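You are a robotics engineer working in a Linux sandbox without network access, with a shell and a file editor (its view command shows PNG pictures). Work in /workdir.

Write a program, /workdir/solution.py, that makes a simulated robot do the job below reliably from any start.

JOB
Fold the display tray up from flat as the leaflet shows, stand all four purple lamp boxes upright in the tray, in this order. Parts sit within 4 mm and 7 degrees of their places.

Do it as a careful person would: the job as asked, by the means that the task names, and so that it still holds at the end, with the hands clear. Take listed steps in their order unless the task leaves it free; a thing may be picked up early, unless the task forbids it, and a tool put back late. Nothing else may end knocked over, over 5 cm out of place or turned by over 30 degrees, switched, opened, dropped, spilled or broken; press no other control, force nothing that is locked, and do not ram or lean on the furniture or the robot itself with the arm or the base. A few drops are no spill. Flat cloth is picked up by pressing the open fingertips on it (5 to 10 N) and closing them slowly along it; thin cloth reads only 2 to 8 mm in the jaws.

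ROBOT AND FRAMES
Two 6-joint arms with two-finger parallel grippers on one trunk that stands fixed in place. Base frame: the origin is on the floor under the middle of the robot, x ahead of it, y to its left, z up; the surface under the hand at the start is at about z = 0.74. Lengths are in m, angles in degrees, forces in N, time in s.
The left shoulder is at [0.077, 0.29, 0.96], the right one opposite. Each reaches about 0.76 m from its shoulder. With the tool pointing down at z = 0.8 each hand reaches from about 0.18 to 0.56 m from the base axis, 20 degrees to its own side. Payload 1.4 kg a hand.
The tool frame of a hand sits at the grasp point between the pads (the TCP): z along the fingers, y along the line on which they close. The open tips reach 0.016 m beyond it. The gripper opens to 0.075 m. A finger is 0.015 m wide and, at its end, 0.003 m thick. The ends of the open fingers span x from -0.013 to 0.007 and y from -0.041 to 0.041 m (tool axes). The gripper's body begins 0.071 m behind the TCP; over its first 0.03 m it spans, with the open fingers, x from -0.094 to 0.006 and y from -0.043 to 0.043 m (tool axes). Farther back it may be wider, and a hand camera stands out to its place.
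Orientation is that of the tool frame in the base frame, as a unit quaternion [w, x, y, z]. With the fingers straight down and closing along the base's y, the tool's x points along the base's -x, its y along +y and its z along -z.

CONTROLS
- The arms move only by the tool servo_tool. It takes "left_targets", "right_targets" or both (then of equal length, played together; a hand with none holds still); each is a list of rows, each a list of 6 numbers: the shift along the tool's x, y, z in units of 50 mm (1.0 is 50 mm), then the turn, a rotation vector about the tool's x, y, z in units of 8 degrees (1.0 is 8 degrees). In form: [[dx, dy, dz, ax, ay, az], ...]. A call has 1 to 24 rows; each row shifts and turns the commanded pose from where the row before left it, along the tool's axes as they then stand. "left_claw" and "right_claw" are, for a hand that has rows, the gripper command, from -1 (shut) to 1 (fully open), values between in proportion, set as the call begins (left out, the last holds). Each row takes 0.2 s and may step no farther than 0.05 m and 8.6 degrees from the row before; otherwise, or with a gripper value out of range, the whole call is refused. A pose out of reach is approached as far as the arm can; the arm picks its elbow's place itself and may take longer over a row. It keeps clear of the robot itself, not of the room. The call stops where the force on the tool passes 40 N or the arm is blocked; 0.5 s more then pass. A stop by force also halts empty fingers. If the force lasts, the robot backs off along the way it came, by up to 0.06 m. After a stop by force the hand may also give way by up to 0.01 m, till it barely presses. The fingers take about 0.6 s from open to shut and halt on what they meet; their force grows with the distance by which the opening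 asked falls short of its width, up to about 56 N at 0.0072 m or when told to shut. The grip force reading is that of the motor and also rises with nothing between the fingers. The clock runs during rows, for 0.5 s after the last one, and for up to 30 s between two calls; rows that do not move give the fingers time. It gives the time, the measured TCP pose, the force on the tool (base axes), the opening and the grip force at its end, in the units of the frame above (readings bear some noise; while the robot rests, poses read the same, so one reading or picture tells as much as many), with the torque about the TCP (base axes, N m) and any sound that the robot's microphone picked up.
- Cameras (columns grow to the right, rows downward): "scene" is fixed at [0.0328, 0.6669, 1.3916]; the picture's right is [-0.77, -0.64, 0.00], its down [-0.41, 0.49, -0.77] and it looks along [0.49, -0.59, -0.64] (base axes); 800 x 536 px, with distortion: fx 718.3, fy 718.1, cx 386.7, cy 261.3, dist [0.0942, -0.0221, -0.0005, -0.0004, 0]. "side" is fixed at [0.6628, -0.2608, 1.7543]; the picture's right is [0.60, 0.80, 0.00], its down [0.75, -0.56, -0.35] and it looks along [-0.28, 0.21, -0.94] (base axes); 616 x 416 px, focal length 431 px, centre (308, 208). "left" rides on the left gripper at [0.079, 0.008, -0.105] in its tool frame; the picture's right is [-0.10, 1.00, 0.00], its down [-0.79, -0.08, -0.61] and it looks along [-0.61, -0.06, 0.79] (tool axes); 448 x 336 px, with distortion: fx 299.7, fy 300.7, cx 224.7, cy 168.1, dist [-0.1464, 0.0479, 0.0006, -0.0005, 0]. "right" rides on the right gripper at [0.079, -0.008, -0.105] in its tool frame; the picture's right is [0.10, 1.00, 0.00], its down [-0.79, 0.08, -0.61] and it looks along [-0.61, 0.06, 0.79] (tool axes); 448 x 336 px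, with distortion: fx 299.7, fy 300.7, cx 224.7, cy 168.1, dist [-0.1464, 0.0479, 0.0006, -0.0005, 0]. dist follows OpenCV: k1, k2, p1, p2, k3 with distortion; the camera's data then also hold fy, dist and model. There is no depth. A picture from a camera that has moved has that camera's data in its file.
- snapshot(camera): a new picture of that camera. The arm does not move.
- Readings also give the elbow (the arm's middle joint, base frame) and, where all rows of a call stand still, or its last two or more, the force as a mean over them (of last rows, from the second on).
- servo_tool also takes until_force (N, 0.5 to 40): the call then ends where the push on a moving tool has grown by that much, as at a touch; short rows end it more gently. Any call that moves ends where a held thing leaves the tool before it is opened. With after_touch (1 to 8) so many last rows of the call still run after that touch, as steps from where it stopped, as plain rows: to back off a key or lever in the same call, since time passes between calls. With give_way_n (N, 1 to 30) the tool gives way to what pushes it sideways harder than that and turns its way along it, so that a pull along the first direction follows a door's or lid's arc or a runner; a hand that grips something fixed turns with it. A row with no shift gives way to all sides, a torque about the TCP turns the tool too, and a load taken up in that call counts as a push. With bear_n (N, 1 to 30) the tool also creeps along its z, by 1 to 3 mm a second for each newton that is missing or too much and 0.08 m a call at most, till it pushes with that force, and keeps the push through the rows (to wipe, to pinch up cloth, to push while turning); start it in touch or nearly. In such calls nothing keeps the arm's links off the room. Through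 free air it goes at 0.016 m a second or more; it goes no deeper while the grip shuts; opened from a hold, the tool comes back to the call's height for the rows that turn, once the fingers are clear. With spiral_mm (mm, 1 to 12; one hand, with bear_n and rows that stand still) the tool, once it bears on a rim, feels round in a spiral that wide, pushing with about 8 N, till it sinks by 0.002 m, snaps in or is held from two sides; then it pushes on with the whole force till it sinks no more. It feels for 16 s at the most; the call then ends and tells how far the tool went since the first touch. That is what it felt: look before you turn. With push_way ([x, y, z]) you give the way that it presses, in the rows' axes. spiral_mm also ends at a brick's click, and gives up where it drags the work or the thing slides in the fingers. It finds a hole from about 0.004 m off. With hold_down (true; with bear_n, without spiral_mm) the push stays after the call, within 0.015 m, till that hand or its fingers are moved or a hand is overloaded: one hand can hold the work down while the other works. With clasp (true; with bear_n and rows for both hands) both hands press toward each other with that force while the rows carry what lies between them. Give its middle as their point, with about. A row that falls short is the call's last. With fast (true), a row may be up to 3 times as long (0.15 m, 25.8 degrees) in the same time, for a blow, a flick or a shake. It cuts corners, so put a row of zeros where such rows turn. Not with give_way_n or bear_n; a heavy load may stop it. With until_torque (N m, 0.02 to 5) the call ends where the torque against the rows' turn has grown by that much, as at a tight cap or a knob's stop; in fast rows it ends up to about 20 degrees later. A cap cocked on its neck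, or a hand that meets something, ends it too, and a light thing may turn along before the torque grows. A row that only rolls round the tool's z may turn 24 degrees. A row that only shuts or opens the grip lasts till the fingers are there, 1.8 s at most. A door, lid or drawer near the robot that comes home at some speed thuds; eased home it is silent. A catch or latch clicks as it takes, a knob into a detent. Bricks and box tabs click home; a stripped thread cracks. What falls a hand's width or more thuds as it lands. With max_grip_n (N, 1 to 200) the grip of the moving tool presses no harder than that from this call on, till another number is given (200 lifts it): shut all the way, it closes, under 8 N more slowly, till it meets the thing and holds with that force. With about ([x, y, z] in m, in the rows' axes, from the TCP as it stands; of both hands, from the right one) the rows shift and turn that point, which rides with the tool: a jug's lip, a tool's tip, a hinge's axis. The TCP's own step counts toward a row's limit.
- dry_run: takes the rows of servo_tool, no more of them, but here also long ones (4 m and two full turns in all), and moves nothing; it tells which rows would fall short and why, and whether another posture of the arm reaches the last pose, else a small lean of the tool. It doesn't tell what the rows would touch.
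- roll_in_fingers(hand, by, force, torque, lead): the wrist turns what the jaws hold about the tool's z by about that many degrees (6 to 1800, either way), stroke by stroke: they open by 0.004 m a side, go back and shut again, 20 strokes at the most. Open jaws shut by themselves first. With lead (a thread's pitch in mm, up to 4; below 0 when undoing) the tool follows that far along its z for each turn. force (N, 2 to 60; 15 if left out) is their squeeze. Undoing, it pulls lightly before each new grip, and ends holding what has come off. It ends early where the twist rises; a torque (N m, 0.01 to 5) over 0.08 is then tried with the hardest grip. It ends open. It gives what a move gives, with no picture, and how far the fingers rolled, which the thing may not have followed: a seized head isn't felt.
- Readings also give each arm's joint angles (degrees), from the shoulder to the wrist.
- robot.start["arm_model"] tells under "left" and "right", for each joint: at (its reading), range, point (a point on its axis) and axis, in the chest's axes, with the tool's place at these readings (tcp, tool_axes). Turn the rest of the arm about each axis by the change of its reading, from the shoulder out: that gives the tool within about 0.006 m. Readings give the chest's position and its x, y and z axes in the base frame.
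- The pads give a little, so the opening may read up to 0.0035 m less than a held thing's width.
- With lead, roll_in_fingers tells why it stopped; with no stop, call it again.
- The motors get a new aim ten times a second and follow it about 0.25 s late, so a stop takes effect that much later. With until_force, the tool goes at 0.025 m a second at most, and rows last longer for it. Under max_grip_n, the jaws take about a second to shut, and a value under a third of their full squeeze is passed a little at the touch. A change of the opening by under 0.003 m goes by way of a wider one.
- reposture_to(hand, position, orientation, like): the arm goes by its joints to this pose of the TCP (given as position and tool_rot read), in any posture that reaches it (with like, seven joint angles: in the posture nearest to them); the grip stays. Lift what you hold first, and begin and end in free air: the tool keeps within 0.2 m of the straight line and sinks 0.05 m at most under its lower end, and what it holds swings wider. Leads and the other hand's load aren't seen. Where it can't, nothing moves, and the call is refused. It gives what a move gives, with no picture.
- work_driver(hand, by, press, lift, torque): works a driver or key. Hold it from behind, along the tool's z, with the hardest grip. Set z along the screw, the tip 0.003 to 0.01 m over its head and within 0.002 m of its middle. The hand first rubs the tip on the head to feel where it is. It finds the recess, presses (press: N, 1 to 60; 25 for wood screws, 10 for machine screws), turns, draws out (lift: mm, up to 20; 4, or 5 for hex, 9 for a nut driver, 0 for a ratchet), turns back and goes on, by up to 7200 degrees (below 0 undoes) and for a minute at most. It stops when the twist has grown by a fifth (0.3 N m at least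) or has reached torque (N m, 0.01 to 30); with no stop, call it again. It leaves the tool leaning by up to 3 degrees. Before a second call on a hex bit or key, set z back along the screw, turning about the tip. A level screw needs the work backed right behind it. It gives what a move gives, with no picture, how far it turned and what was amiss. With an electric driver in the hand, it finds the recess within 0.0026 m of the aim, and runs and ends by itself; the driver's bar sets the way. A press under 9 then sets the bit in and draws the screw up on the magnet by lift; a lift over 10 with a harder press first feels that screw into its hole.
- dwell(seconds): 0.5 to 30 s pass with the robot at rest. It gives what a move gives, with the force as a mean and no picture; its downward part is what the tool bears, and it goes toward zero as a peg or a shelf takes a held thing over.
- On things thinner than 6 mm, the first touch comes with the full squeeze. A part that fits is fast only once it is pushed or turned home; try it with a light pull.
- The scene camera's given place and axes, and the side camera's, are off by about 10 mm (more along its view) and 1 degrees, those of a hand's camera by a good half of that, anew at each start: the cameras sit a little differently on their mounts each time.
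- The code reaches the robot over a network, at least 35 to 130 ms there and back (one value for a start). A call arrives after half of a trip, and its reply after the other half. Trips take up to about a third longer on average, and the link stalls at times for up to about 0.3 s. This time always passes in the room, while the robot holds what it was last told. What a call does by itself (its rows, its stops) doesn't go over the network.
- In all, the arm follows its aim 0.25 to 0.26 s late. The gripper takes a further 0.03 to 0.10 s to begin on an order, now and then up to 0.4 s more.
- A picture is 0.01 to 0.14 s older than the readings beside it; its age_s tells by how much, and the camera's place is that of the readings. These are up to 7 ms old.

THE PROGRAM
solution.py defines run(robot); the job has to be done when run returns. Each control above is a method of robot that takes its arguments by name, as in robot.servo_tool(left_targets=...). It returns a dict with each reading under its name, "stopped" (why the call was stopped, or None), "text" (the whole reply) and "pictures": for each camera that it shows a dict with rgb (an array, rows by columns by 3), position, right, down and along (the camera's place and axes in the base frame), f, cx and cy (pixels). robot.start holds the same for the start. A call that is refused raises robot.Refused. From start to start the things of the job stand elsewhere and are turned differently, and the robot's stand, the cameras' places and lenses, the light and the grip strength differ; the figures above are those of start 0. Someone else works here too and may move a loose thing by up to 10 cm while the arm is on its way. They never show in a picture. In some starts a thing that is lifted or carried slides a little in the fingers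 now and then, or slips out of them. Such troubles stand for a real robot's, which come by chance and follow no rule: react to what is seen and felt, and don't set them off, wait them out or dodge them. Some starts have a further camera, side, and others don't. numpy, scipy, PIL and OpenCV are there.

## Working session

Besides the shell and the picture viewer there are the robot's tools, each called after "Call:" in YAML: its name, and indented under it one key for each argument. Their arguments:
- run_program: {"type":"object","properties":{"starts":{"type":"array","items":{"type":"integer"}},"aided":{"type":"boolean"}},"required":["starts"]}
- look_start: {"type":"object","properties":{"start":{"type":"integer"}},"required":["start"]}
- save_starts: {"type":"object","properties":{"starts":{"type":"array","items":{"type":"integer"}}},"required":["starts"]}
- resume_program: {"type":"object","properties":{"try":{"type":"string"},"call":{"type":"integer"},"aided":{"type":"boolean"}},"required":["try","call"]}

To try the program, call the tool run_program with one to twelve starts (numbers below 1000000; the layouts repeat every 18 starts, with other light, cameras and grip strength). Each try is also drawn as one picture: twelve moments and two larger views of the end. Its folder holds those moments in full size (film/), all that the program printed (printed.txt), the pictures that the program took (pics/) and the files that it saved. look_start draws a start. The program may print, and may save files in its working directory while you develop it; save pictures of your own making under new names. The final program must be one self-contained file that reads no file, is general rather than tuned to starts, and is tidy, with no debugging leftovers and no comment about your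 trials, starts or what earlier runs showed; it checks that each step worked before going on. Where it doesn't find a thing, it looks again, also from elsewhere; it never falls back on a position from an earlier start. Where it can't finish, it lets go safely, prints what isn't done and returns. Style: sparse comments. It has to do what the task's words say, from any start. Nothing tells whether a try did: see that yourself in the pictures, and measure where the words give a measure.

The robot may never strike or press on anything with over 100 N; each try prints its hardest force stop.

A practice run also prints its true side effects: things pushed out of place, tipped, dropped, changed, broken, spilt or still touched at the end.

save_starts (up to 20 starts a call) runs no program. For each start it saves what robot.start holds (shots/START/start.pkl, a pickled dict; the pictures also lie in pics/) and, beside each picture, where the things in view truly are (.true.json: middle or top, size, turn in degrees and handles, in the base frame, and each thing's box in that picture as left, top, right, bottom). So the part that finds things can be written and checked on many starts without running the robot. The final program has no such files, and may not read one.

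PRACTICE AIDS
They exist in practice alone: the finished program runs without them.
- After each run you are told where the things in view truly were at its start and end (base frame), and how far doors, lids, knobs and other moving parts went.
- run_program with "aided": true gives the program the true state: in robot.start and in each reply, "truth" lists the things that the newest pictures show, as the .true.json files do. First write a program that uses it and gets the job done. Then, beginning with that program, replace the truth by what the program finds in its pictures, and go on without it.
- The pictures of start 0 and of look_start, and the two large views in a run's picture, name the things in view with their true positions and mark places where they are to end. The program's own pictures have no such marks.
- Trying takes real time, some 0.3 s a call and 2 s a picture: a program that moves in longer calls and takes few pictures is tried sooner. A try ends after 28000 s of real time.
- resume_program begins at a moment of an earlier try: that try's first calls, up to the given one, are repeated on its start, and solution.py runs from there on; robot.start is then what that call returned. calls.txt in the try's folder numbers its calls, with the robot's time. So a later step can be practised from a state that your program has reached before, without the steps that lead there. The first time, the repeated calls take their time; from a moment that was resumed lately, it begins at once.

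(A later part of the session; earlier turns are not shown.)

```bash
            rock(10, 29, 22, 16)
        hand.go(work.at(root + 0.004 * UP, self.rot(lean + 16), spot=tip), width=0.072, wait=1, max_grip_n=200)

    def scoop(self):
        """The inner fingertip holds the floor down while the outer one closes under the wall."""
        hand, work, R = self.hand, self.work, self.rot(self.level)
        tip, foot = self.inner_tip(0.072), self.crease + [-self.k * 0.011, 0, 0.001]
        hand.travel(work.at(foot + 0.012 * UP, R, spot=tip), 0.09, width=0.072, max_grip_n=200)
        hand.go(work.at(foot + 0.004 * UP, R, spot=tip), *[work.at(foot, R, -f * UP, tip) for f in (3, 6)])
        trace_work(work, "land")  #D
        hand.go(width=0, wait=3)
        trace_work(work, "close")  #D
        if hand.width > 0.001:
            start, crease, flat = self.lean(), self.crease.copy(), hand.width < 0.004
            if flat:
                crease[0] = work.point()[0]
            spot = TIP + work.rot().T @ (crease - work.point())
            top = self.level + 45 if flat else start + 38
            self.swing(crease, spot, start, top, start if flat else top - 18, 3 * flat)
        hand.go(width=0.072, wait=2)

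    def overfold(self, angle):
        """Card springs back, so the wall is held well past upright for a while."""
        hand, work, start = self.hand, self.work, self.level + 2.5
        out = max(0.012, 0.053 * np.cos(np.radians(angle)))
        grip = np.array([self.k * (CREASE + out / 2), self.ALONG, 0.022])
        hand.travel(work.at(grip, self.rot(start)), 0.09, width=out + 0.03, max_grip_n=200)
        hand.go(work.at([self.k * 0.048, *grip[1:]], self.rot(start)), width=0, wait=2)
        trace_work(work, "close")  #D
        if hand.width > 0.001:
            spot = TIP + work.rot().T @ ((self.crease - work.point()) * [0, 1, 1])
            self.swing(self.crease, spot, start, start + 50, start, 20)
        hand.go(width=0.04, wait=2)

    def swing(self, crease, spot, start, top, end, seconds):
        hand, work = self.hand, self.work
        most = 10 if seconds > 10 else 6
        hand.go(*[work.at(crease, self.rot(a), -min(most, 3 + 2 * i) * UP, spot)
                  for i, a in enumerate(np.linspace(start, top, 8))], wait=1)
        if seconds:
            hand.rig.dwell(seconds)
        trace_work(work, "held", "lean %.1f" % self.lean())  #D
        hand.go(*[work.at(crease, self.rot(a), -3 * UP, spot) for a in np.linspace(top, end, 2 + int((top - end) / 8))[1:]])


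class Holder:
    """A hand that grips a long wall, keeps it upright and holds the tray down by it."""
    R = down(-90, 20)

    def __init__(self, hand, place, k):
        self.hand, self.k, self.work = hand, k, Work(hand, place)
        self.grip = np.array([k * CREASE, 0.035, 0.018])

    def take(self):
        hand, work = self.hand, self.work
        hand.travel(work.at(self.grip + [self.k * 0.008, 0, 0], self.R), 0.1, width=0.06, max_grip_n=200)
        hand.go(work.at(self.grip, self.R), width=0, wait=2)
        self.grip[2] = work.point()[2]
        if not self.holds():
            return False
        hand.go(*self.pressing())
        trace_work(work, "hold")  #D
        return True

    def holds(self):
        return 0.001 < self.hand.width < 0.005

    def pressing(self):
        return [self.work.at(self.grip, self.R, -f * UP) for f in (0, 7, 14, 20)]

    def about(self, pivot, swing, force):
        return self.work.at(pivot, swing @ self.R, force * UP, TIP + self.R.T @ (pivot - self.grip))

    def tip_up(self):
        """Lifts the tray's other end."""
        self.hand.go(*self.pressing()[::-1], self.about(np.array([self.grip[0], END, 0]), turn(x=-8), 2), step=0.01)
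        trace_work(self.work, "tilt")  #D

    def release(self, lean=14):
        """Leans the wall in before letting go, so that it springs back to upright."""
        hand, work = self.hand, self.work
        if self.holds():
            crease = np.r_[self.grip[:2], CARD / 2]
            hand.go(*self.pressing()[:0:-1], self.about(crease, turn(y=-self.k * lean), -5),
                    work.at(self.grip, self.R, -2 * UP))
        hand.go(width=0.045, wait=1)
        hand.go(work.at(self.grip + [0, 0.03, 0.1], self.R))
        trace_work(work, "released")  #D


def sweep_ear(work, k):
    """The shut fingers push an ear round its crease, past square."""
    hand, R, spot = work.hand, down(-90, 35), TIP - [0.011, 0, 0]

    def at(angle, force=0.0, z=0.027, gap=0.0):
        c, s = np.cos(np.radians(angle)), np.sin(np.radians(angle))
        push, touch = np.array([-k * c, -s, 0]), np.array([k * (0.047 - 0.027 * s), EAR_HINGE + 0.027 * c, z])
        return work.at(touch - (abs(c) * 0.009 + s * 0.003 + 0.002 + gap) * push, R, force * push, spot)

    hand.travel(at(0, gap=0.018), 0.09, width=0, max_grip_n=200)
    hand.go(*[at(a, 1.5 + a / 60) for a in (0, 20, 40, 60, 80, 100, 120, 138)], step=0.012)
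    hand.rig.dwell(15)
    trace_work(work, "ear held")  #D
    hand.go(*[at(a) for a in (110, 85, 65)], at(65, z=0.085, gap=0.01), step=0.02)


def roll_end(work, holder):
    """Lifts an end flap, rolls it over the ears and pinches it till its tab clicks."""
    hand, rig, x = work.hand, work.hand.rig, -0.005

    def tilted(lean):
        return turn(x=-lean) @ down()

    def under(angle, lean, force):
        a, e = np.radians([angle, 110 - lean])
        point = [x, END + 0.002 + 0.114 * np.cos(a) - 0.028 * np.cos(e), 0.0015 + 0.114 * np.sin(a) - 0.028 * np.sin(e)]
        return work.at(point, tilted(lean), force * np.array([0, -np.sin(a + 0.6), np.cos(a + 0.6)]))

    def push(y, z, inward, downward):
        return work.at([x, y, z], down(), [0, -inward, -downward], TIP - [0, 0.025, 0])

    def astride(y, z, force):
        return work.at([x, y, z], down(), -force * UP)

    hand.travel(work.at([x, 0.26, 0.09], tilted(25)), width=0, max_grip_n=200)
    hand.go(work.at([x, 0.26, 0.014], tilted(45)))
    holder.tip_up()
    hand.go(work.at([x, 0.222, 0.014], tilted(45)), step=0.02)
    rig.play({hand: [under(24, 45, 1), under(28, 45, 1), under(32, 44, 1.5), under(36, 42, 1.5)],
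              holder.hand: holder.pressing()}, step=0.015)
    trace_work(work, "lift")  #D
    hand.go(under(48, 34, 2), under(60, 24, 2), under(72, 12, 2), step=0.015)
    trace_work(work, "raise")  #D
    hand.go(push(0.14, 0.088, 2, 0), width=0.05, step=0.015)
    for point in ((0.115, 0.088, 3, 0), (0.097, 0.078, 3, 2), (0.086, 0.062, 2, 3), (0.085, 0.045, 0, 4)):
        hand.go(push(*point), step=0.01)
        trace_work(work, "roll")  #D
    clicks = rig.clicks
    for y, z, force, width in ((0.113, 0.028, 4, 0.034), (0.12, 0.02, 4, 0.022), (0.119, 0.02, 6, 0.012),
                               (0.119, 0.02, 6, 0.008), (0.119, 0.02, 6, 0)):
        hand.go(astride(y, z, force), width=width, step=0.01, wait=2 * (width < 0.02))
        trace_work(work, "tuck")  #D
    hand.go(astride(0.119, 0.022, 0), width=0.04, wait=2)
    hand.go(astride(0.119, 0.1, 0))
    trace_work(work, "off")  #D
    return rig.clicks > clicks


def seat_top(work):
    hand, R = work.hand, down(-90)
    hand.travel(work.at([0, 0.124, 0.065], R), 0.09, width=0, max_grip_n=200)
    hand.go(*[work.at([0, 0.124, 0.055], R, -f * UP) for f in (0, 4, 8, 14, 20)], step=0.008, wait=2)
    trace_work(work, "seat")  #D
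    hand.go(work.at([0, 0.124, 0.09], R))


E
cat > s5_job.py <<'E'
# ---------------------------------------------------------------- the job

SURVEY = ((0.22, 0.19, 0.26, 0, 0), (0.22, 0.43, 0.26, 0, 0), (0.42, 0.45, 0.29, 0, 15),
          (0.43, 0.2, 0.29, 0, 15), (0.33, 0.28, 0.26, -90, 0))
WIDER_SURVEY = ((0.24, 0.22, 0.26, -90, -15), (0.24, 0.36, 0.26, 90, 0), (0.44, 0.38, 0.24, 70, 0),
                (0.5, 0.3, 0.24, 0, 10), (0.48, 0.22, 0.22, -90, 0))
INNER_END = 0.1173


class Job:
    def __init__(self, robot):
        self.rig = Rig(robot)
        self.tray, self.bench = Tray(self.rig.hands), Bench()
        self.front_place = self.work_place = None
        self.filled = []

    def steps(self):
        return (("finding the blank and the boxes", self.find_things),
                ("clearing room to work", self.clear_room),
                ("raising the front wall", lambda: self.raise_wall(FRONT, self.front_place)),
                ("raising the back wall", lambda: self.raise_wall(BACK, self.work_place)),
                ("turning in the ears", self.turn_ears),
                ("locking the end walls", self.lock_ends),
                ("squaring the walls", self.square_walls),
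                ("standing the boxes in the tray", self.fill))

    # -- looking

    def survey(self, stations):
        views = []
        for x, y, z, yaw, lean in stations:
            self.rig.travel({hand: (above((x, y * hand.side), z), down(yaw * hand.side, lean))
                             for hand in self.rig.hands}, 0.18, width=OPEN, wait=2, max_grip_n=200)
            views += [hand.view() for hand in self.rig.hands]
        return views

    def find_things(self):
        views = []
        for stations in (SURVEY, WIDER_SURVEY):
            views += self.survey(stations)
            for hand in self.rig.hands:
                hand.mount = find_mount([view for view in views if view.hand is hand])
            for view in views:
                view.settle()
            ranked = sorted(((*self.tray.discover(view), view) for view in views), key=lambda entry: -entry[0])
            trace("discover", [(int(s), p) for s, p, _ in ranked[:4]])  #D
            self.tray.state[Tray.PLACE] = ranked[0][1]
            self.tray.touched(0.05)
            sightings = 0
            for score, place, view in ranked:
                if score > 100 and length((place - self.tray.place)[:2]) < 0.05:
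                    view.settle()
                    sightings += self.tray.observe(view, span=0.05)
            for view in views:
                view.settle()
                self.bench.note(view)
            self.bench.boxes = locate_boxes(views, 4)
            if sightings and len(self.bench.boxes) == 4 and all(hand.mount for hand in self.rig.hands):
                break
        else:
            raise Unfinished("they don't all show in the pictures")
        edge = self.bench.front_edge()
        self.work_place = np.array([max(0.37, edge + 0.1), 0, 0])
        wall = LongWall(self.rig.left, FRONT)
        for yaw in range(0, 30, 5):
            reach = -(turn(z=yaw) @ [-0.107, wall.ALONG, 0])[0]
            self.front_place = np.array([max(0.36, edge + 0.03 + reach), 0, yaw])
            R = turn(z=yaw) @ wall.rot(50)
            if slack(1, (placed(wall.crease, self.front_place) - 0.038 * R[:, 2], R)) > 0:
                break
        trace("edge", edge, self.front_place, self.work_place)  #D

    def look(self, hand, *unsure, holding=False):
        """A fresh look at the tray from above the hand's own end, or failing that from elsewhere."""
        if not holding:
            hand.other.rest()
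        for point, yaw in (([0, 0.16, 0.125], -90), ([-0.03, 0.2, 0.2], -60), ([0.03, 0.24, 0.24], -90)):
            work = Work(hand, self.tray.place)
            poses = [work.at(point, down(y, lean)) for y in (yaw, -45, 0) for lean in (10 * holding, 20, 35)]
            hand.travel(max(poses, key=lambda pose: min(slack(hand.side, pose), 2)), width=OPEN, wait=2, max_grip_n=200)
            view = hand.view()
            if self.tray.observe(view, unsure):
                self.bench.note(view)
                return Work(hand, self.tray.place)
        raise Unfinished("the tray doesn't show in the pictures")

    # -- moving the blank

    def drag_grips(self, start, goal):
        """Where and how each hand presses on its end flap."""
        grips = {}
        for hand in self.rig.hands:
            spot = np.array([0, 0.15 * hand.side, CARD])
            ends = [placed(spot, place) for place in (start, goal)]
            yaw = bearing(hand.side, sum(ends) / 2)
            grips[hand] = spot, max((down(yaw, lean) for lean in range(10, 50, 5)), key=lambda R: min(
                5, *(slack(hand.side, (end - R @ TIP + 0.04 * UP, R)) for end in ends)))
        return grips

    def bring_to(self, goal, tolerance):
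        """Slides the blank to the goal with a fingertip on each end flap."""
        rig = self.rig
        for _ in range(4):
            start = self.tray.place
            if length((start - goal) * [1, 0.5, 0.004]) < tolerance:
                return
            grips = self.drag_grips(start, goal)

            def poses(place, lift=0.0, force=0.0, friction=0.0):
                out = {}
                for hand, (spot, R) in grips.items():
                    way = placed(spot, goal) - placed(spot, start)
                    push = force * (friction * way / max(length(way), 0.02) - UP)
                    out[hand] = hand.at(placed(spot, place) + lift * UP, R, push)
                return out

            def play(*stages, **args):
                rig.play({hand: [stage[hand] for stage in stages] for hand in grips}, **args)

            rig.travel(poses(start, 0.025), width=0, max_grip_n=200)
            play(poses(start), poses(start, force=4), poses(start, force=7), step=0.008)
            trace_drag(self, grips, start)  #D
            play(*[poses(start + t * (goal - start), force=7, friction=0.5) for t in np.linspace(0, 1, 6)], step=0.012, wait=1)
            trace_drag(self, grips, goal)  #D
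            play(poses(goal, force=4), poses(goal), poses(goal, 0.03), poses(goal, 0.09), step=0.02)
            self.tray.state[Tray.PLACE] = goal
            self.tray.touched(0.03)
            self.look(rig.left)
        raise Unfinished("the blank won't slide to where the hands can fold it")

    # -- moving boxes

    def elbow_room(self, xy):
        """How far a box standing here is from where the blank and the hands will pass; below zero it is in the way."""
        stops = [self.tray.place, self.front_place, self.work_place]
        gaps = [outside(xy, self.work_place, (0.175, 0.33)), outside(xy, self.work_place, (0.165, 0.485)),
                outside(xy, np.r_[placed(np.array([0, 0.14, 0]), self.front_place)[:2], self.front_place[2]], (0.175, 0.19))]
        for start, goal in zip(stops, stops[1:]):
            for place in np.linspace(start, goal, 5):
                gaps.append(outside(xy, place, (WALL_EDGE, FLAP_EDGE)) - 0.05)
                for side in (1, -1):
                    tip = placed(np.array([0, 0.15 * side, 0]), place)[:2]
                    back = [0.06, 0.3 * side] - tip
                    gaps.append(length(xy - tip - 0.04 * back / length(back)) - 0.135)
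        return np.min(gaps, axis=0)

    def parking(self, box):
        """Free spots out of the way, the best first."""
        spots = GRID[::3, ::3].reshape(-1, 2)
        costs = (length(spots - box[:2]) + 30 * np.maximum(0, 0.012 - self.elbow_room(spots))
                 + 100 * np.maximum(0, 0.055 - cell(self.bench.room(self.tray.place), spots))
                 + 100 * np.maximum(0, 0.1 - self.bench.distance(spots, box))
                 + 6 * np.maximum(0, length(np.abs(spots) - (0.06, 0.3)) - 0.5))
        return [(costs[i], spots[i]) for i in np.argsort(costs)[:40]]

    def plan_carry(self, box, goals):
        """The hand, grip and goal that cost least. goals(hand) lists (cost, place, yaw of the hand, most lean)."""
        plans = []
        for hand in self.rig.hands:
            ahead, ends = bearing(hand.side, box), goals(hand)
            for quarter, lean in product(range(-2, 3), (0, 12, 25, 35, 45, 55)):
                yaw = ahead + (box[2] - ahead + 45) % 90 - 45 + 90 * quarter
                spare = grip_slack(hand.side, box, yaw, lean)
                if spare < 0:
                    continue
                own = 0.003 * abs(lean - 12) + 0.03 * max(0, 8 - spare) + 30 * self.bench.crowding(box, box, yaw, lean)
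                for cost, xy, end_yaw, most in ends:
                    if lean <= most and grip_slack(hand.side, xy, end_yaw, lean) > 2:
                        total = own + cost + 0.0005 * abs(end_yaw - yaw) + 30 * self.bench.crowding(box, xy, end_yaw, lean)
                        plans.append((total, Carrier(self.bench, box, hand, yaw, lean), xy, end_yaw))
                        break
        if not plans:
            raise Unfinished("a box stands out of reach")
        return min(plans, key=lambda plan: plan[0])[1:]

    def pick(self, box, goals):
        """Looks at a box from close by till the hand is squarely over it, and takes it. None if it isn't there."""
        hand = self.rig.left if box[1] > 0 else self.rig.right
        yaw = bearing(hand.side, box)
        pose = max((grip_pose(box, yaw, lean, back=0.11) for lean in (0, 12, 25, 35, 45)),
                   key=lambda pose: min(3, slack(hand.side, pose), (pose[0][0] - 0.2) * 100))
        plan = None
        for _ in range(4):
            hand.other.rest()
            hand.travel(pose, 0.125, width=OPEN, wait=2, max_grip_n=200)
            view = hand.view()
            self.bench.note(view)
            score, place = find_face(view, box, 0.04)
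            trace_box(self, "face %.2f" % score, place)  #D
            if score < 0.45:
                return None
            box[:] = place
            if plan:
                carrier, twist = plan[0], (place[2] - plan[0].yaw + 45) % 90 - 45
                carrier.yaw += twist
                if abs(twist) < 8 and length(grip_pose(box, carrier.yaw, carrier.lean, back=0.06)[0] - pose[0]) < 0.012:
                    return plan if carrier.take() else None
            plan = self.plan_carry(box, goals)
            hand, pose = plan[0].hand, grip_pose(box, plan[0].yaw, plan[0].lean, back=0.06)
            trace("plan", hand.name, "yaw %.0f lean %.0f" % (plan[0].yaw, plan[0].lean), plan[1:])  #D
        return None

    def find_boxes(self):
        views, wanted = [], 4 - len(self.filled)
        for stations in (SURVEY, WIDER_SURVEY):
            views += self.survey(stations)
            known = [np.r_[placed(np.array([0, y, 0]), self.tray.place)[:2], self.tray.place[2]] for y in self.filled]
            self.bench.boxes = locate_boxes(views, wanted, known)
            if len(self.bench.boxes) == wanted:
                return
        raise Unfinished("a box doesn't show in the pictures")

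    def park(self, box):
        spots = self.parking(box)
        plan = self.pick(box, lambda hand: [(cost, xy, bearing(hand.side, xy), 55) for cost, xy in spots])
        if plan:
            carrier, xy, yaw = plan
            carrier.carry(*self.bench.lane(box, xy, self.tray.place, 0), yaw)
            held = carrier.holds()
            carrier.set_down(box)
            score, place = find_face(carrier.hand.view(), box, 0.03)
            trace_box(self, "parked %.2f" % score, place, held)  #D
            if score > 0.45:
                box[:] = place
                return
        self.find_boxes()

    def clear_room(self):
        for _ in range(10):
            in_the_way = [box for box in self.bench.boxes if self.elbow_room(box[:2]) < 0]
            if not in_the_way:
                self.look(self.rig.right)
                self.look(self.rig.left)
                if all(self.elbow_room(box[:2]) > -0.01 for box in self.bench.boxes):
                    return
            else:
                self.park(max(in_the_way, key=lambda box: box[0] + abs(box[1])))
        raise Unfinished("boxes are still in the way")

    # -- folding

    def raise_wall(self, k, place):
        hand = self.rig.left
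        wall = LongWall(hand, k)
        for _ in range(10):
            angle = self.tray.angle("wall", k)
            if angle > 79:
                return
            self.bring_to(place, 0.014 if angle < 6 else 0.03)
            wall.raise_from(self.tray.place, angle)
            self.tray.touched()
            if k == BACK:
                self.tray.expect(("wall", FRONT), self.tray.angle("wall", FRONT))
            self.tray.expect(("wall", k), 15 if angle < 6 else 70)
            self.look(hand, ("wall", k))
        raise Unfinished("it won't stay up")

    def hold(self, hand, k):
        for _ in range(3):
            holder = Holder(hand, self.look(hand).origin_place, k)
            held = holder.take()
            self.tray.touched(0.006)
            self.tray.expect(("wall", k), 90)
            if held:
                return holder
            holder.release()
        raise Unfinished("the wall can't be gripped")

    def let_go(self, holder):
        holder.release()
        self.tray.touched(0.006)
        self.tray.expect(("wall", holder.k), 84)

    def turn_ears(self):
        for hand, k in product(self.rig.hands, (BACK, FRONT)):
            holder = self.hold(hand.other, k)
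            sweep_ear(self.look(hand, holding=True), k)
            self.tray.expect(("ear", k, hand.side), 85, 10)
            self.tray.touched(0.003)
            self.look(hand, holding=True)
            hand.rest()
            self.let_go(holder)

    def lock_ends(self):
        for hand in self.rig.hands[::-1]:
            holder = self.hold(hand.other, FRONT)
            clicked = roll_end(self.look(hand, holding=True), holder)
            for name in ("outer", "top", "inner"):
                self.tray.expect((name, hand.side), 90, 3)
            self.tray.touched(0.003)
            if not clicked:
                hand.view()  #D
                raise Unfinished("a tab didn't click")
            hand.rest()
            self.let_go(holder)
            seat_top(self.look(hand))

    def square_walls(self):
        for k in (BACK, FRONT):
            self.let_go(self.hold(self.rig.left, k))
        self.look(self.rig.left)

    def fill(self):
        pass

    def withdraw(self):
        for hand in self.rig.hands:
            hand.go(width=OPEN, wait=3, max_grip_n=200)
        for hand in self.rig.hands:
            hand.rest()


def run(robot):
    job = Job(robot)
    steps = job.steps()
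    steps = trace_start(job, steps)  #D
    for i, (task, step) in enumerate(steps):
        try:
            trace_step(job, task)  #D
            step()
        except (Unfinished, robot.Refused) as why:
            print(f"Stopped while {task}: {why}. Not done: {', '.join(name for name, _ in steps[i:])}.")
            break
    trace_step(job, "end")  #D
    job.withdraw()
E
sed -i 's/Holder(hand, self.look(hand).origin_place, k)/Holder(self.look(hand), k)/' s5_job.py
python3 - <<'E'
s=open('s4_fold.py').read()
s=s.replace("""    def __init__(self, hand, place, k):
        self.hand, self.k, self.work = hand, k, Work(hand, place)""","""    def __init__(self, work, k):
        self.hand, self.k, self.work = work.hand, k, work""")
open('s4_fold.py','w').write(s)
E
cat > dbg.py <<'E'

# ================================================================ development only
import pickle, base64, zlib, sys
np.set_printoptions(precision=3, suppress=True, linewidth=220)
DEV = dict(calls=0, t=0, truth={}, boxes=[], shots=[], job=None)
def trace(*a): print('%d/%.0f' % (DEV['calls'], DEV['t']), *a, file=open('log.txt', 'a'))
def note_truth(r):
    boxes = [x for x in r.get('truth') or [] if x['name'].startswith('purple')]
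    DEV['boxes'] = boxes
    for x in r.get('truth') or []:
        if x['name'].startswith('display'): DEV['truth'][x['name'][13:]] = x
def short(name): return ''.join(w[0] for w in name.split())
def truth_line():
    T = DEV['truth']
    if '' not in T: return ''
    t = T['']
    return '| ' + ' '.join('%s=%.0f' % (short(k), x['now']) for k, x in sorted(T.items()) if k and abs(x['now']) > 1.5) + ' T%s' % [*t['centre'][:2], round((t['yaw'] + 180) % 180 - 90), t['tilt']]
PLAIN = ('stopped', 'text', 'position', 'tool_rot', 'wrist_force', 'mean force', '_moment', 'grip_width', 'gripper_force', 'joint angles', 'elbow', 'allow a turn', 'chest', 'truth', 'pictures', 'stops so far')
def trace_reply(rig):
    r = rig.last; DEV['calls'] += 1; DEV['t'] = r['t']; note_truth(r)
    for k in r:
        if k != 't' and not any(w in k for w in PLAIN): trace('  EXTRA', k, str(r[k])[:200])
    if r['stopped']: trace('  STOP', r['stopped'][:150])
def trace_reach(hand, point, R, spot):
    s = slack(hand.side, (point - R @ spot, R)); f = sys._getframe(2)
    names = []
    while f and len(names) < 3: names.append(f.f_code.co_name); f = f.f_back
    if s < -1.5 and 'look' not in names: trace('  REACH %.0f' % s, hand.name, names, solve(hand.side, (point - R @ spot, R))[0].round())
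def label(name):
    side = {1: 'l', -1: 'r'}; k = {1: 'b', -1: 'f'}
    return k[name[1]] + 'w' if name[0] == 'wall' else side[name[2]] + k[name[1]] + 'e' if name[0] == 'ear' else side[name[1]] + {'outer': 'ow', 'top': 'wt', 'inner': 'iw'}[name[0]]
def trace_fit(tray, view, state, surprise, hits, share, moved):
    est = ' '.join('%s=%.0f' % (label(n), a) for n, a in zip(tray.shape.names[1:], state[21:]) if abs(a) > 1.5)
    trace('fit', view.hand.name[0], 'sur %.0f hits %d sh %.2f%s' % (surprise, hits, share, ' MOVED' * (moved > .01)), est, '[%.3f %.3f %.1f]' % tuple(state[18:21]), truth_line())
def trace_work(work, tag, *more):
    h = work.hand
    trace(tag, h.name[0], (work.point() * 1000).round(1), 'F', (-work.load()[0]).round().astype(int), 'w %.1f' % (h.width * 1000), *more, truth_line())
def trace_drag(job, grips, place):
    trace('drag', place, [((h.pose[0] + h.pose[1] @ TIP - placed(s, place)) * 1000).round() for h, (s, R) in grips.items()], truth_line())
def trace_box(job, tag, place, *more):
    near = sorted(DEV['boxes'], key=lambda b: length(np.array(b['centre'][:2]) - place[:2]))[:1]
    trace(tag, place, *more, *['err %s yaw %.0f z %.3f tilt %s' % (((place[:2] - b['centre'][:2]) * 1000).round(1), (place[2] - b['yaw'] + 45) % 90 - 45, b['centre'][2], b['tilt']) for b in near])
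def job_state(job):
    return dict(tray=(job.tray.state, job.tray.doubt), mounts=[h.mount for h in job.rig.hands], bench=job.bench.__dict__, truth=DEV['truth'], calls=DEV['calls'],
                rest={k: v for k, v in job.__dict__.items() if k not in ('rig', 'tray', 'bench')})
def trace_step(job, task):
    trace('=====', task, truth_line(), *[h.errors.round(1) for h in job.rig.hands])
    pickle.dump(job_state(job), open('ck_%s.pkl' % '_'.join(task.split()[:3]), 'wb')); pickle.dump(DEV['shots'], open('shots.pkl', 'wb'))
def traced_view(self):
    r = self.rig.robot.snapshot(camera=self.name); DEV['calls'] += 1; note_truth(r); job = DEV['job']; pic = r['pictures'][self.name]
    DEV['shots'].append(dict(call=DEV['calls'], hand=self.name, reading=self.reading, width=self.width, pic={k: v for k, v in pic.items() if k != 'rgb'}, state=job.tray.state.copy(), doubt=job.tray.doubt.copy(),
                             mount=self.mount, truth=dict(DEV['truth']), boxes=DEV['boxes'], by=[sys._getframe(i).f_code.co_name for i in (1, 2)]))
    return View(pic, self)
Hand.view = traced_view
def trace_start(job, steps):
    DEV['job'] = job; note_truth(job.rig.last)
    if RESUME:
        s = pickle.loads(zlib.decompress(base64.b64decode(RESUME)))
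        job.tray.state, job.tray.doubt = s['tray']; job.bench.__dict__.update(s['bench']); job.__dict__.update(s['rest']); DEV['truth'] = {**s['truth'], **DEV['truth']}; DEV['calls'] = s['calls']
        for h, m in zip(job.rig.hands, s['mounts']): h.mount, h.errors = m, job.tray.state[job.tray.slots[h]]
    return HOOK(job, steps[FIRST:LAST])
def HOOK(job, steps): return steps
E
cat > build.py <<'E'
import sys, base64, zlib, re
# build.py final | build.py dev [first last [checkpoint [hook]]]
src = ''.join(open('/workdir/src/%s.py' % n).read() for n in ('s1_arm', 's2_see', 's3_room', 's4_fold', 's5_job'))
a = sys.argv[1:] + [None] * 5
if a[0] == 'final':
    src = ''.join(l for l in src.splitlines(True) if not l.rstrip().endswith('#D'))
else:
    ck = base64.b64encode(zlib.compress(open(a[3], 'rb').read())).decode() if a[3] and a[3] != '-' else ''
    src += open('/workdir/src/dbg.py').read() + 'FIRST, LAST, RESUME = %s, %s, %r\n' % (a[1] or 0, a[2] or 99, ck) + (open(a[4]).read() if a[4] else '')
compile(src, 'solution.py', 'exec'); open('/workdir/solution.py', 'w').write(src); print(len(src.splitlines()), 'lines')
E
python3 build.py dev 0 4; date
```

```text
1348 lines
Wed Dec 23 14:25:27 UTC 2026
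```

Call:
run_program:
  starts: [0,9,12]
  aided: true

```text
start 0: the program ran to its end; ended at 191 s after 114 calls; force stops 0; side effects: none; picture: runs/037_start0/film.png
truly, at the start (base frame, m): display tray middle [0.508, -0.009, 0.741], turned -76.0 degrees; purple lamp box middle [0.39, 0.394, 0.788], turned 158.0 degrees; purple lamp box middle [0.54, 0.366, 0.788], turned -86.0 degrees; purple lamp box middle [0.357, -0.145, 0.788], turned -62.0 degrees; purple lamp box middle [0.511, -0.41, 0.788], turned -73.0 degrees; display tray left front ear middle [0.403, 0.111, 0.741], turned to 0.0 degrees (shut 90.0, open 0.0); display tray left wall top middle [0.462, 0.168, 0.741], turned to -0.0 degrees (shut 90.0, open 0.0); display tray left outer wall middle [0.47, 0.139, 0.741], turned to 0.0 degrees (shut 90.0, open 0.0); display tray left inner wall middle [0.455, 0.196, 0.741], turned to -0.0 degrees (shut 90.0, open 0.0); display tray front wall middle [0.437, -0.027, 0.741], turned to -0.0 degrees (shut 90.0, open 0.0); display tray right front ear middle [0.474, -0.165, 0.741], turned to 0.0 degrees (shut 90.0, open 0.0); display tray left back ear middle [0.542, 0.146, 0.741], turned to 0.0 degrees (shut 90.0, open 0.0); display tray right outer wall middle [0.545, -0.157, 0.741], turned to 0.0 degrees (shut 90.0, open 0.0); display tray right wall top middle [0.553, -0.186, 0.741], turned to -0.0 degrees (shut 90.0, open 0.0); display tray back wall middle [0.578, 0.009, 0.741], turned to -0.0 degrees (shut 90.0, open 0.0); display tray right inner wall middle [0.56, -0.214, 0.741], turned to -0.0 degrees (shut 90.0, open 0.0)
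truly, at the end (base frame, m): display tray middle [0.474, 0.004, 0.742], turned -72.0 degrees; purple lamp box middle [0.409, 0.508, 0.788], turned 121.0 degrees; purple lamp box middle [0.54, 0.366, 0.788], turned -86.0 degrees; purple lamp box middle [0.571, -0.319, 0.788], turned -93.0 degrees; purple lamp box middle [0.523, -0.485, 0.788], turned -114.0 degrees; display tray left inner wall middle [0.408, 0.205, 0.742], turned to -0.0 degrees (shut 90.0, open 0.0); display tray left wall top middle [0.417, 0.177, 0.742], turned to 1.0 degrees (shut 90.0, open 0.0); display tray right front ear middle [0.451, -0.154, 0.742], turned to 0.1 degrees (shut 90.0, open 0.0); display tray left front ear middle [0.361, 0.117, 0.742], turned to 0.2 degrees (shut 90.0, open 0.0); display tray left outer wall middle [0.426, 0.149, 0.742], turned to -0.0 degrees (shut 90.0, open 0.0); display tray right inner wall middle [0.54, -0.197, 0.742], turned to -0.0 degrees (shut 90.0, open 0.0); display tray left back ear middle [0.497, 0.161, 0.742], turned to 0.2 degrees (shut 90.0, open 0.0); display tray right wall top middle [0.531, -0.169, 0.742], turned to 0.3 degrees (shut 90.0, open 0.0); display tray right outer wall middle [0.522, -0.141, 0.742], turned to 0.0 degrees (shut 90.0, open 0.0); display tray front wall middle [0.404, -0.019, 0.742], turned to 0.2 degrees (shut 90.0, open 0.0); display tray right back ear middle [0.586, -0.109, 0.742], turned to 0.0 degrees (shut 90.0, open 0.0)
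truly, parts that move: display tray left front ear turns from 90 (shut) to 0 (open) degrees: 0 at the start, 0 to 0.2 on the way, 0.2 at the end; display tray left wall top turns from 90 (shut) to 0 (open) degrees: -0 at the start, -0 to 1 on the way, 1 at the end; display tray left outer wall turns from 90 (shut) to 0 (open) degrees: 0 at the start, -0.1 to 0 on the way, -0 at the end; display tray left inner wall turns from 90 (shut) to 0 (open) degrees: -0 at the start, -0 to -0 on the way, -0 at the end; display tray front wall turns from 90 (shut) to 0 (open) degrees: -0 at the start, -0 to 0.2 on the way, 0.2 at the end; display tray right front ear turns from 90 (shut) to 0 (open) degrees: 0 at the start, 0 to 0.1 on the way, 0.1 at the end; display tray left back ear turns from 90 (shut) to 0 (open) degrees: 0 at the start, 0 to 0.2 on the way, 0.2 at the end; display tray right outer wall turns from 90 (shut) to 0 (open) degrees: 0 at the start, 0 to 0 on the way, 0 at the end
Stopped while raising the front wall: the blank won't slide to where the hands can fold it. Not done: raising the front wall, raising the back wall.

start 9: the program ran to its end; ended at 342 s after 244 calls; force stops 0; side effects: none; picture: runs/037_start9/film.png
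truly, at the start (base frame, m): display tray middle [0.382, -0.144, 0.741], turned 111.0 degrees; purple lamp box middle [0.216, 0.127, 0.788], turned -43.0 degrees; purple lamp box middle [0.29, 0.246, 0.788], turned 160.0 degrees; purple lamp box middle [0.235, -0.186, 0.788], turned -140.0 degrees; purple lamp box middle [0.638, -0.346, 0.788], turned -47.0 degrees; display tray right inner wall middle [0.306, 0.053, 0.741], turned to -0.0 degrees (shut 90.0, open 0.0); display tray right wall top middle [0.316, 0.026, 0.741], turned to -0.0 degrees (shut 90.0, open 0.0); display tray back wall middle [0.313, -0.171, 0.741], turned to -0.0 degrees (shut 90.0, open 0.0); display tray right outer wall middle [0.327, -0.002, 0.741], turned to 0.0 degrees (shut 90.0, open 0.0); display tray left back ear middle [0.366, -0.303, 0.741], turned to 0.0 degrees (shut 90.0, open 0.0); display tray right back ear middle [0.264, -0.037, 0.741], turned to 0.0 degrees (shut 90.0, open 0.0); display tray right front ear middle [0.398, 0.014, 0.741], turned to 0.0 degrees (shut 90.0, open 0.0); display tray left outer wall middle [0.436, -0.287, 0.741], turned to 0.0 degrees (shut 90.0, open 0.0); display tray left wall top middle [0.447, -0.315, 0.741], turned to -0.0 degrees (shut 90.0, open 0.0); display tray front wall middle [0.45, -0.118, 0.741], turned to -0.0 degrees (shut 90.0, open 0.0); display tray left front ear middle [0.499, -0.252, 0.741], turned to 0.0 degrees (shut 90.0, open 0.0)
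truly, at the end (base frame, m): display tray middle [0.382, -0.144, 0.741], turned 111.0 degrees; purple lamp box middle [0.216, 0.127, 0.788], turned -43.0 degrees; purple lamp box middle [0.566, 0.343, 0.788], turned 96.0 degrees; purple lamp box middle [0.249, -0.504, 0.788], turned 43.0 degrees; purple lamp box middle [0.638, -0.346, 0.788], turned -47.0 degrees; display tray left back ear middle [0.366, -0.303, 0.741], turned to 0.0 degrees (shut 90.0, open 0.0); display tray left outer wall middle [0.436, -0.287, 0.741], turned to 0.0 degrees (shut 90.0, open 0.0); display tray left wall top middle [0.447, -0.315, 0.741], turned to -0.0 degrees (shut 90.0, open 0.0); display tray left inner wall middle [0.457, -0.342, 0.741], turned to -0.0 degrees (shut 90.0, open 0.0); display tray back wall middle [0.313, -0.171, 0.741], turned to -0.0 degrees (shut 90.0, open 0.0); display tray left front ear middle [0.499, -0.252, 0.741], turned to 0.0 degrees (shut 90.0, open 0.0); display tray front wall middle [0.45, -0.118, 0.741], turned to -0.0 degrees (shut 90.0, open 0.0); display tray right inner wall middle [0.306, 0.053, 0.741], turned to -0.0 degrees (shut 90.0, open 0.0); display tray right back ear middle [0.264, -0.037, 0.741], turned to 0.0 degrees (shut 90.0, open 0.0); display tray right wall top middle [0.316, 0.026, 0.741], turned to -0.0 degrees (shut 90.0, open 0.0); display tray right outer wall middle [0.327, -0.002, 0.741], turned to 0.0 degrees (shut 90.0, open 0.0)
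truly, parts that move: display tray right inner wall turns from 90 (shut) to 0 (open) degrees: -0 at the start, -0 to -0 on the way, -0 at the end; display tray right wall top turns from 90 (shut) to 0 (open) degrees: -0 at the start, -0 to -0 on the way, -0 at the end; display tray back wall turns from 90 (shut) to 0 (open) degrees: -0 at the start, -0 to -0 on the way, -0 at the end; display tray right outer wall turns from 90 (shut) to 0 (open) degrees: 0 at the start, 0 to 0 on the way, 0 at the end; display tray left back ear turns from 90 (shut) to 0 (open) degrees: 0 at the start, 0 to 0 on the way, 0 at the end; display tray right back ear turns from 90 (shut) to 0 (open) degrees: 0 at the start, 0 to 0 on the way, 0 at the end; display tray right front ear turns from 90 (shut) to 0 (open) degrees: 0 at the start, 0 to 0 on the way, 0 at the end; display tray left outer wall turns from 90 (shut) to 0 (open) degrees: 0 at the start, 0 to 0 on the way, 0 at the end
Stopped while clearing room to work: boxes are still in the way. Not done: clearing room to work, raising the front wall, raising the back wall.

start 12: the program ran to its end; ended at 160 s after 84 calls; force stops 0; side effects: none; picture: runs/037_start12/film.png
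truly, at the start (base frame, m): display tray middle [0.434, -0.17, 0.741], turned -110.0 degrees; purple lamp box middle [0.433, 0.214, 0.788], turned 74.0 degrees; purple lamp box middle [0.613, 0.187, 0.788], turned -77.0 degrees; purple lamp box middle [0.265, -0.244, 0.788], turned -109.0 degrees; purple lamp box middle [0.598, -0.22, 0.788], turned 24.0 degrees; display tray right front ear middle [0.317, -0.279, 0.741], turned to 0.0 degrees (shut 90.0, open 0.0); display tray front wall middle [0.365, -0.145, 0.741], turned to -0.0 degrees (shut 90.0, open 0.0); display tray right outer wall middle [0.381, -0.313, 0.741], turned to 0.0 degrees (shut 90.0, open 0.0); display tray right wall top middle [0.37, -0.341, 0.741], turned to -0.0 degrees (shut 90.0, open 0.0); display tray left front ear middle [0.416, -0.012, 0.741], turned to 0.0 degrees (shut 90.0, open 0.0); display tray right inner wall middle [0.36, -0.369, 0.741], turned to -0.0 degrees (shut 90.0, open 0.0); display tray right back ear middle [0.451, -0.329, 0.741], turned to 0.0 degrees (shut 90.0, open 0.0); display tray back wall middle [0.502, -0.196, 0.741], turned to -0.0 degrees (shut 90.0, open 0.0); display tray left inner wall middle [0.507, 0.028, 0.741], turned to -0.0 degrees (shut 90.0, open 0.0); display tray left wall top middle [0.497, 0.001, 0.741], turned to -0.0 degrees (shut 90.0, open 0.0); display tray left outer wall middle [0.487, -0.027, 0.741], turned to 0.0 degrees (shut 90.0, open 0.0)
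truly, at the end (base frame, m): display tray middle [0.385, -0.036, 0.742], turned -96.0 degrees; purple lamp box middle [0.554, 0.276, 0.788], turned 88.0 degrees; purple lamp box middle [0.613, 0.187, 0.788], turned -77.0 degrees; purple lamp box middle [0.263, -0.502, 0.788], turned -134.0 degrees; purple lamp box middle [0.598, -0.22, 0.788], turned 24.0 degrees; display tray right inner wall middle [0.363, -0.246, 0.742], turned to -0.0 degrees (shut 90.0, open 0.0); display tray right wall top middle [0.366, -0.217, 0.742], turned to 0.9 degrees (shut 90.0, open 0.0); display tray right front ear middle [0.299, -0.17, 0.742], turned to 0.7 degrees (shut 90.0, open 0.0); display tray right outer wall middle [0.369, -0.187, 0.742], turned to 0.0 degrees (shut 90.0, open 0.0); display tray left inner wall middle [0.406, 0.175, 0.742], turned to -0.1 degrees (shut 90.0, open 0.0); display tray right back ear middle [0.442, -0.185, 0.742], turned to 0.2 degrees (shut 90.0, open 0.0); display tray left front ear middle [0.328, 0.113, 0.742], turned to 0.4 degrees (shut 90.0, open 0.0); display tray left wall top middle [0.403, 0.146, 0.742], turned to 0.9 degrees (shut 90.0, open 0.0); display tray left outer wall middle [0.4, 0.116, 0.742], turned to -0.1 degrees (shut 90.0, open 0.0); display tray front wall middle [0.312, -0.028, 0.742], turned to 0.4 degrees (shut 90.0, open 0.0); display tray left back ear middle [0.47, 0.099, 0.742], turned to 0.3 degrees (shut 90.0, open 0.0)
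truly, parts that move: display tray right front ear turns from 90 (shut) to 0 (open) degrees: 0 at the start, 0 to 0.7 on the way, 0.7 at the end; display tray front wall turns from 90 (shut) to 0 (open) degrees: -0 at the start, -0 to 0.4 on the way, 0.4 at the end; display tray right outer wall turns from 90 (shut) to 0 (open) degrees: 0 at the start, 0 to 0.2 on the way, 0 at the end; display tray right wall top turns from 90 (shut) to 0 (open) degrees: -0 at the start, -0 to 0.9 on the way, 0.9 at the end; display tray left front ear turns from 90 (shut) to 0 (open) degrees: 0 at the start, 0 to 0.4 on the way, 0.4 at the end; display tray right inner wall turns from 90 (shut) to 0 (open) degrees: -0 at the start, -0 to -0 on the way, -0 at the end; display tray right back ear turns from 90 (shut) to 0 (open) degrees: 0 at the start, 0 to 0.2 on the way, 0.2 at the end; display tray back wall turns from 90 (shut) to 0 (open) degrees: -0 at the start, -0 to 0.4 on the way, 0.4 at the end
Stopped while raising the front wall: the blank won't slide to where the hands can fold it. Not done: raising the front wall, raising the back wall.
```

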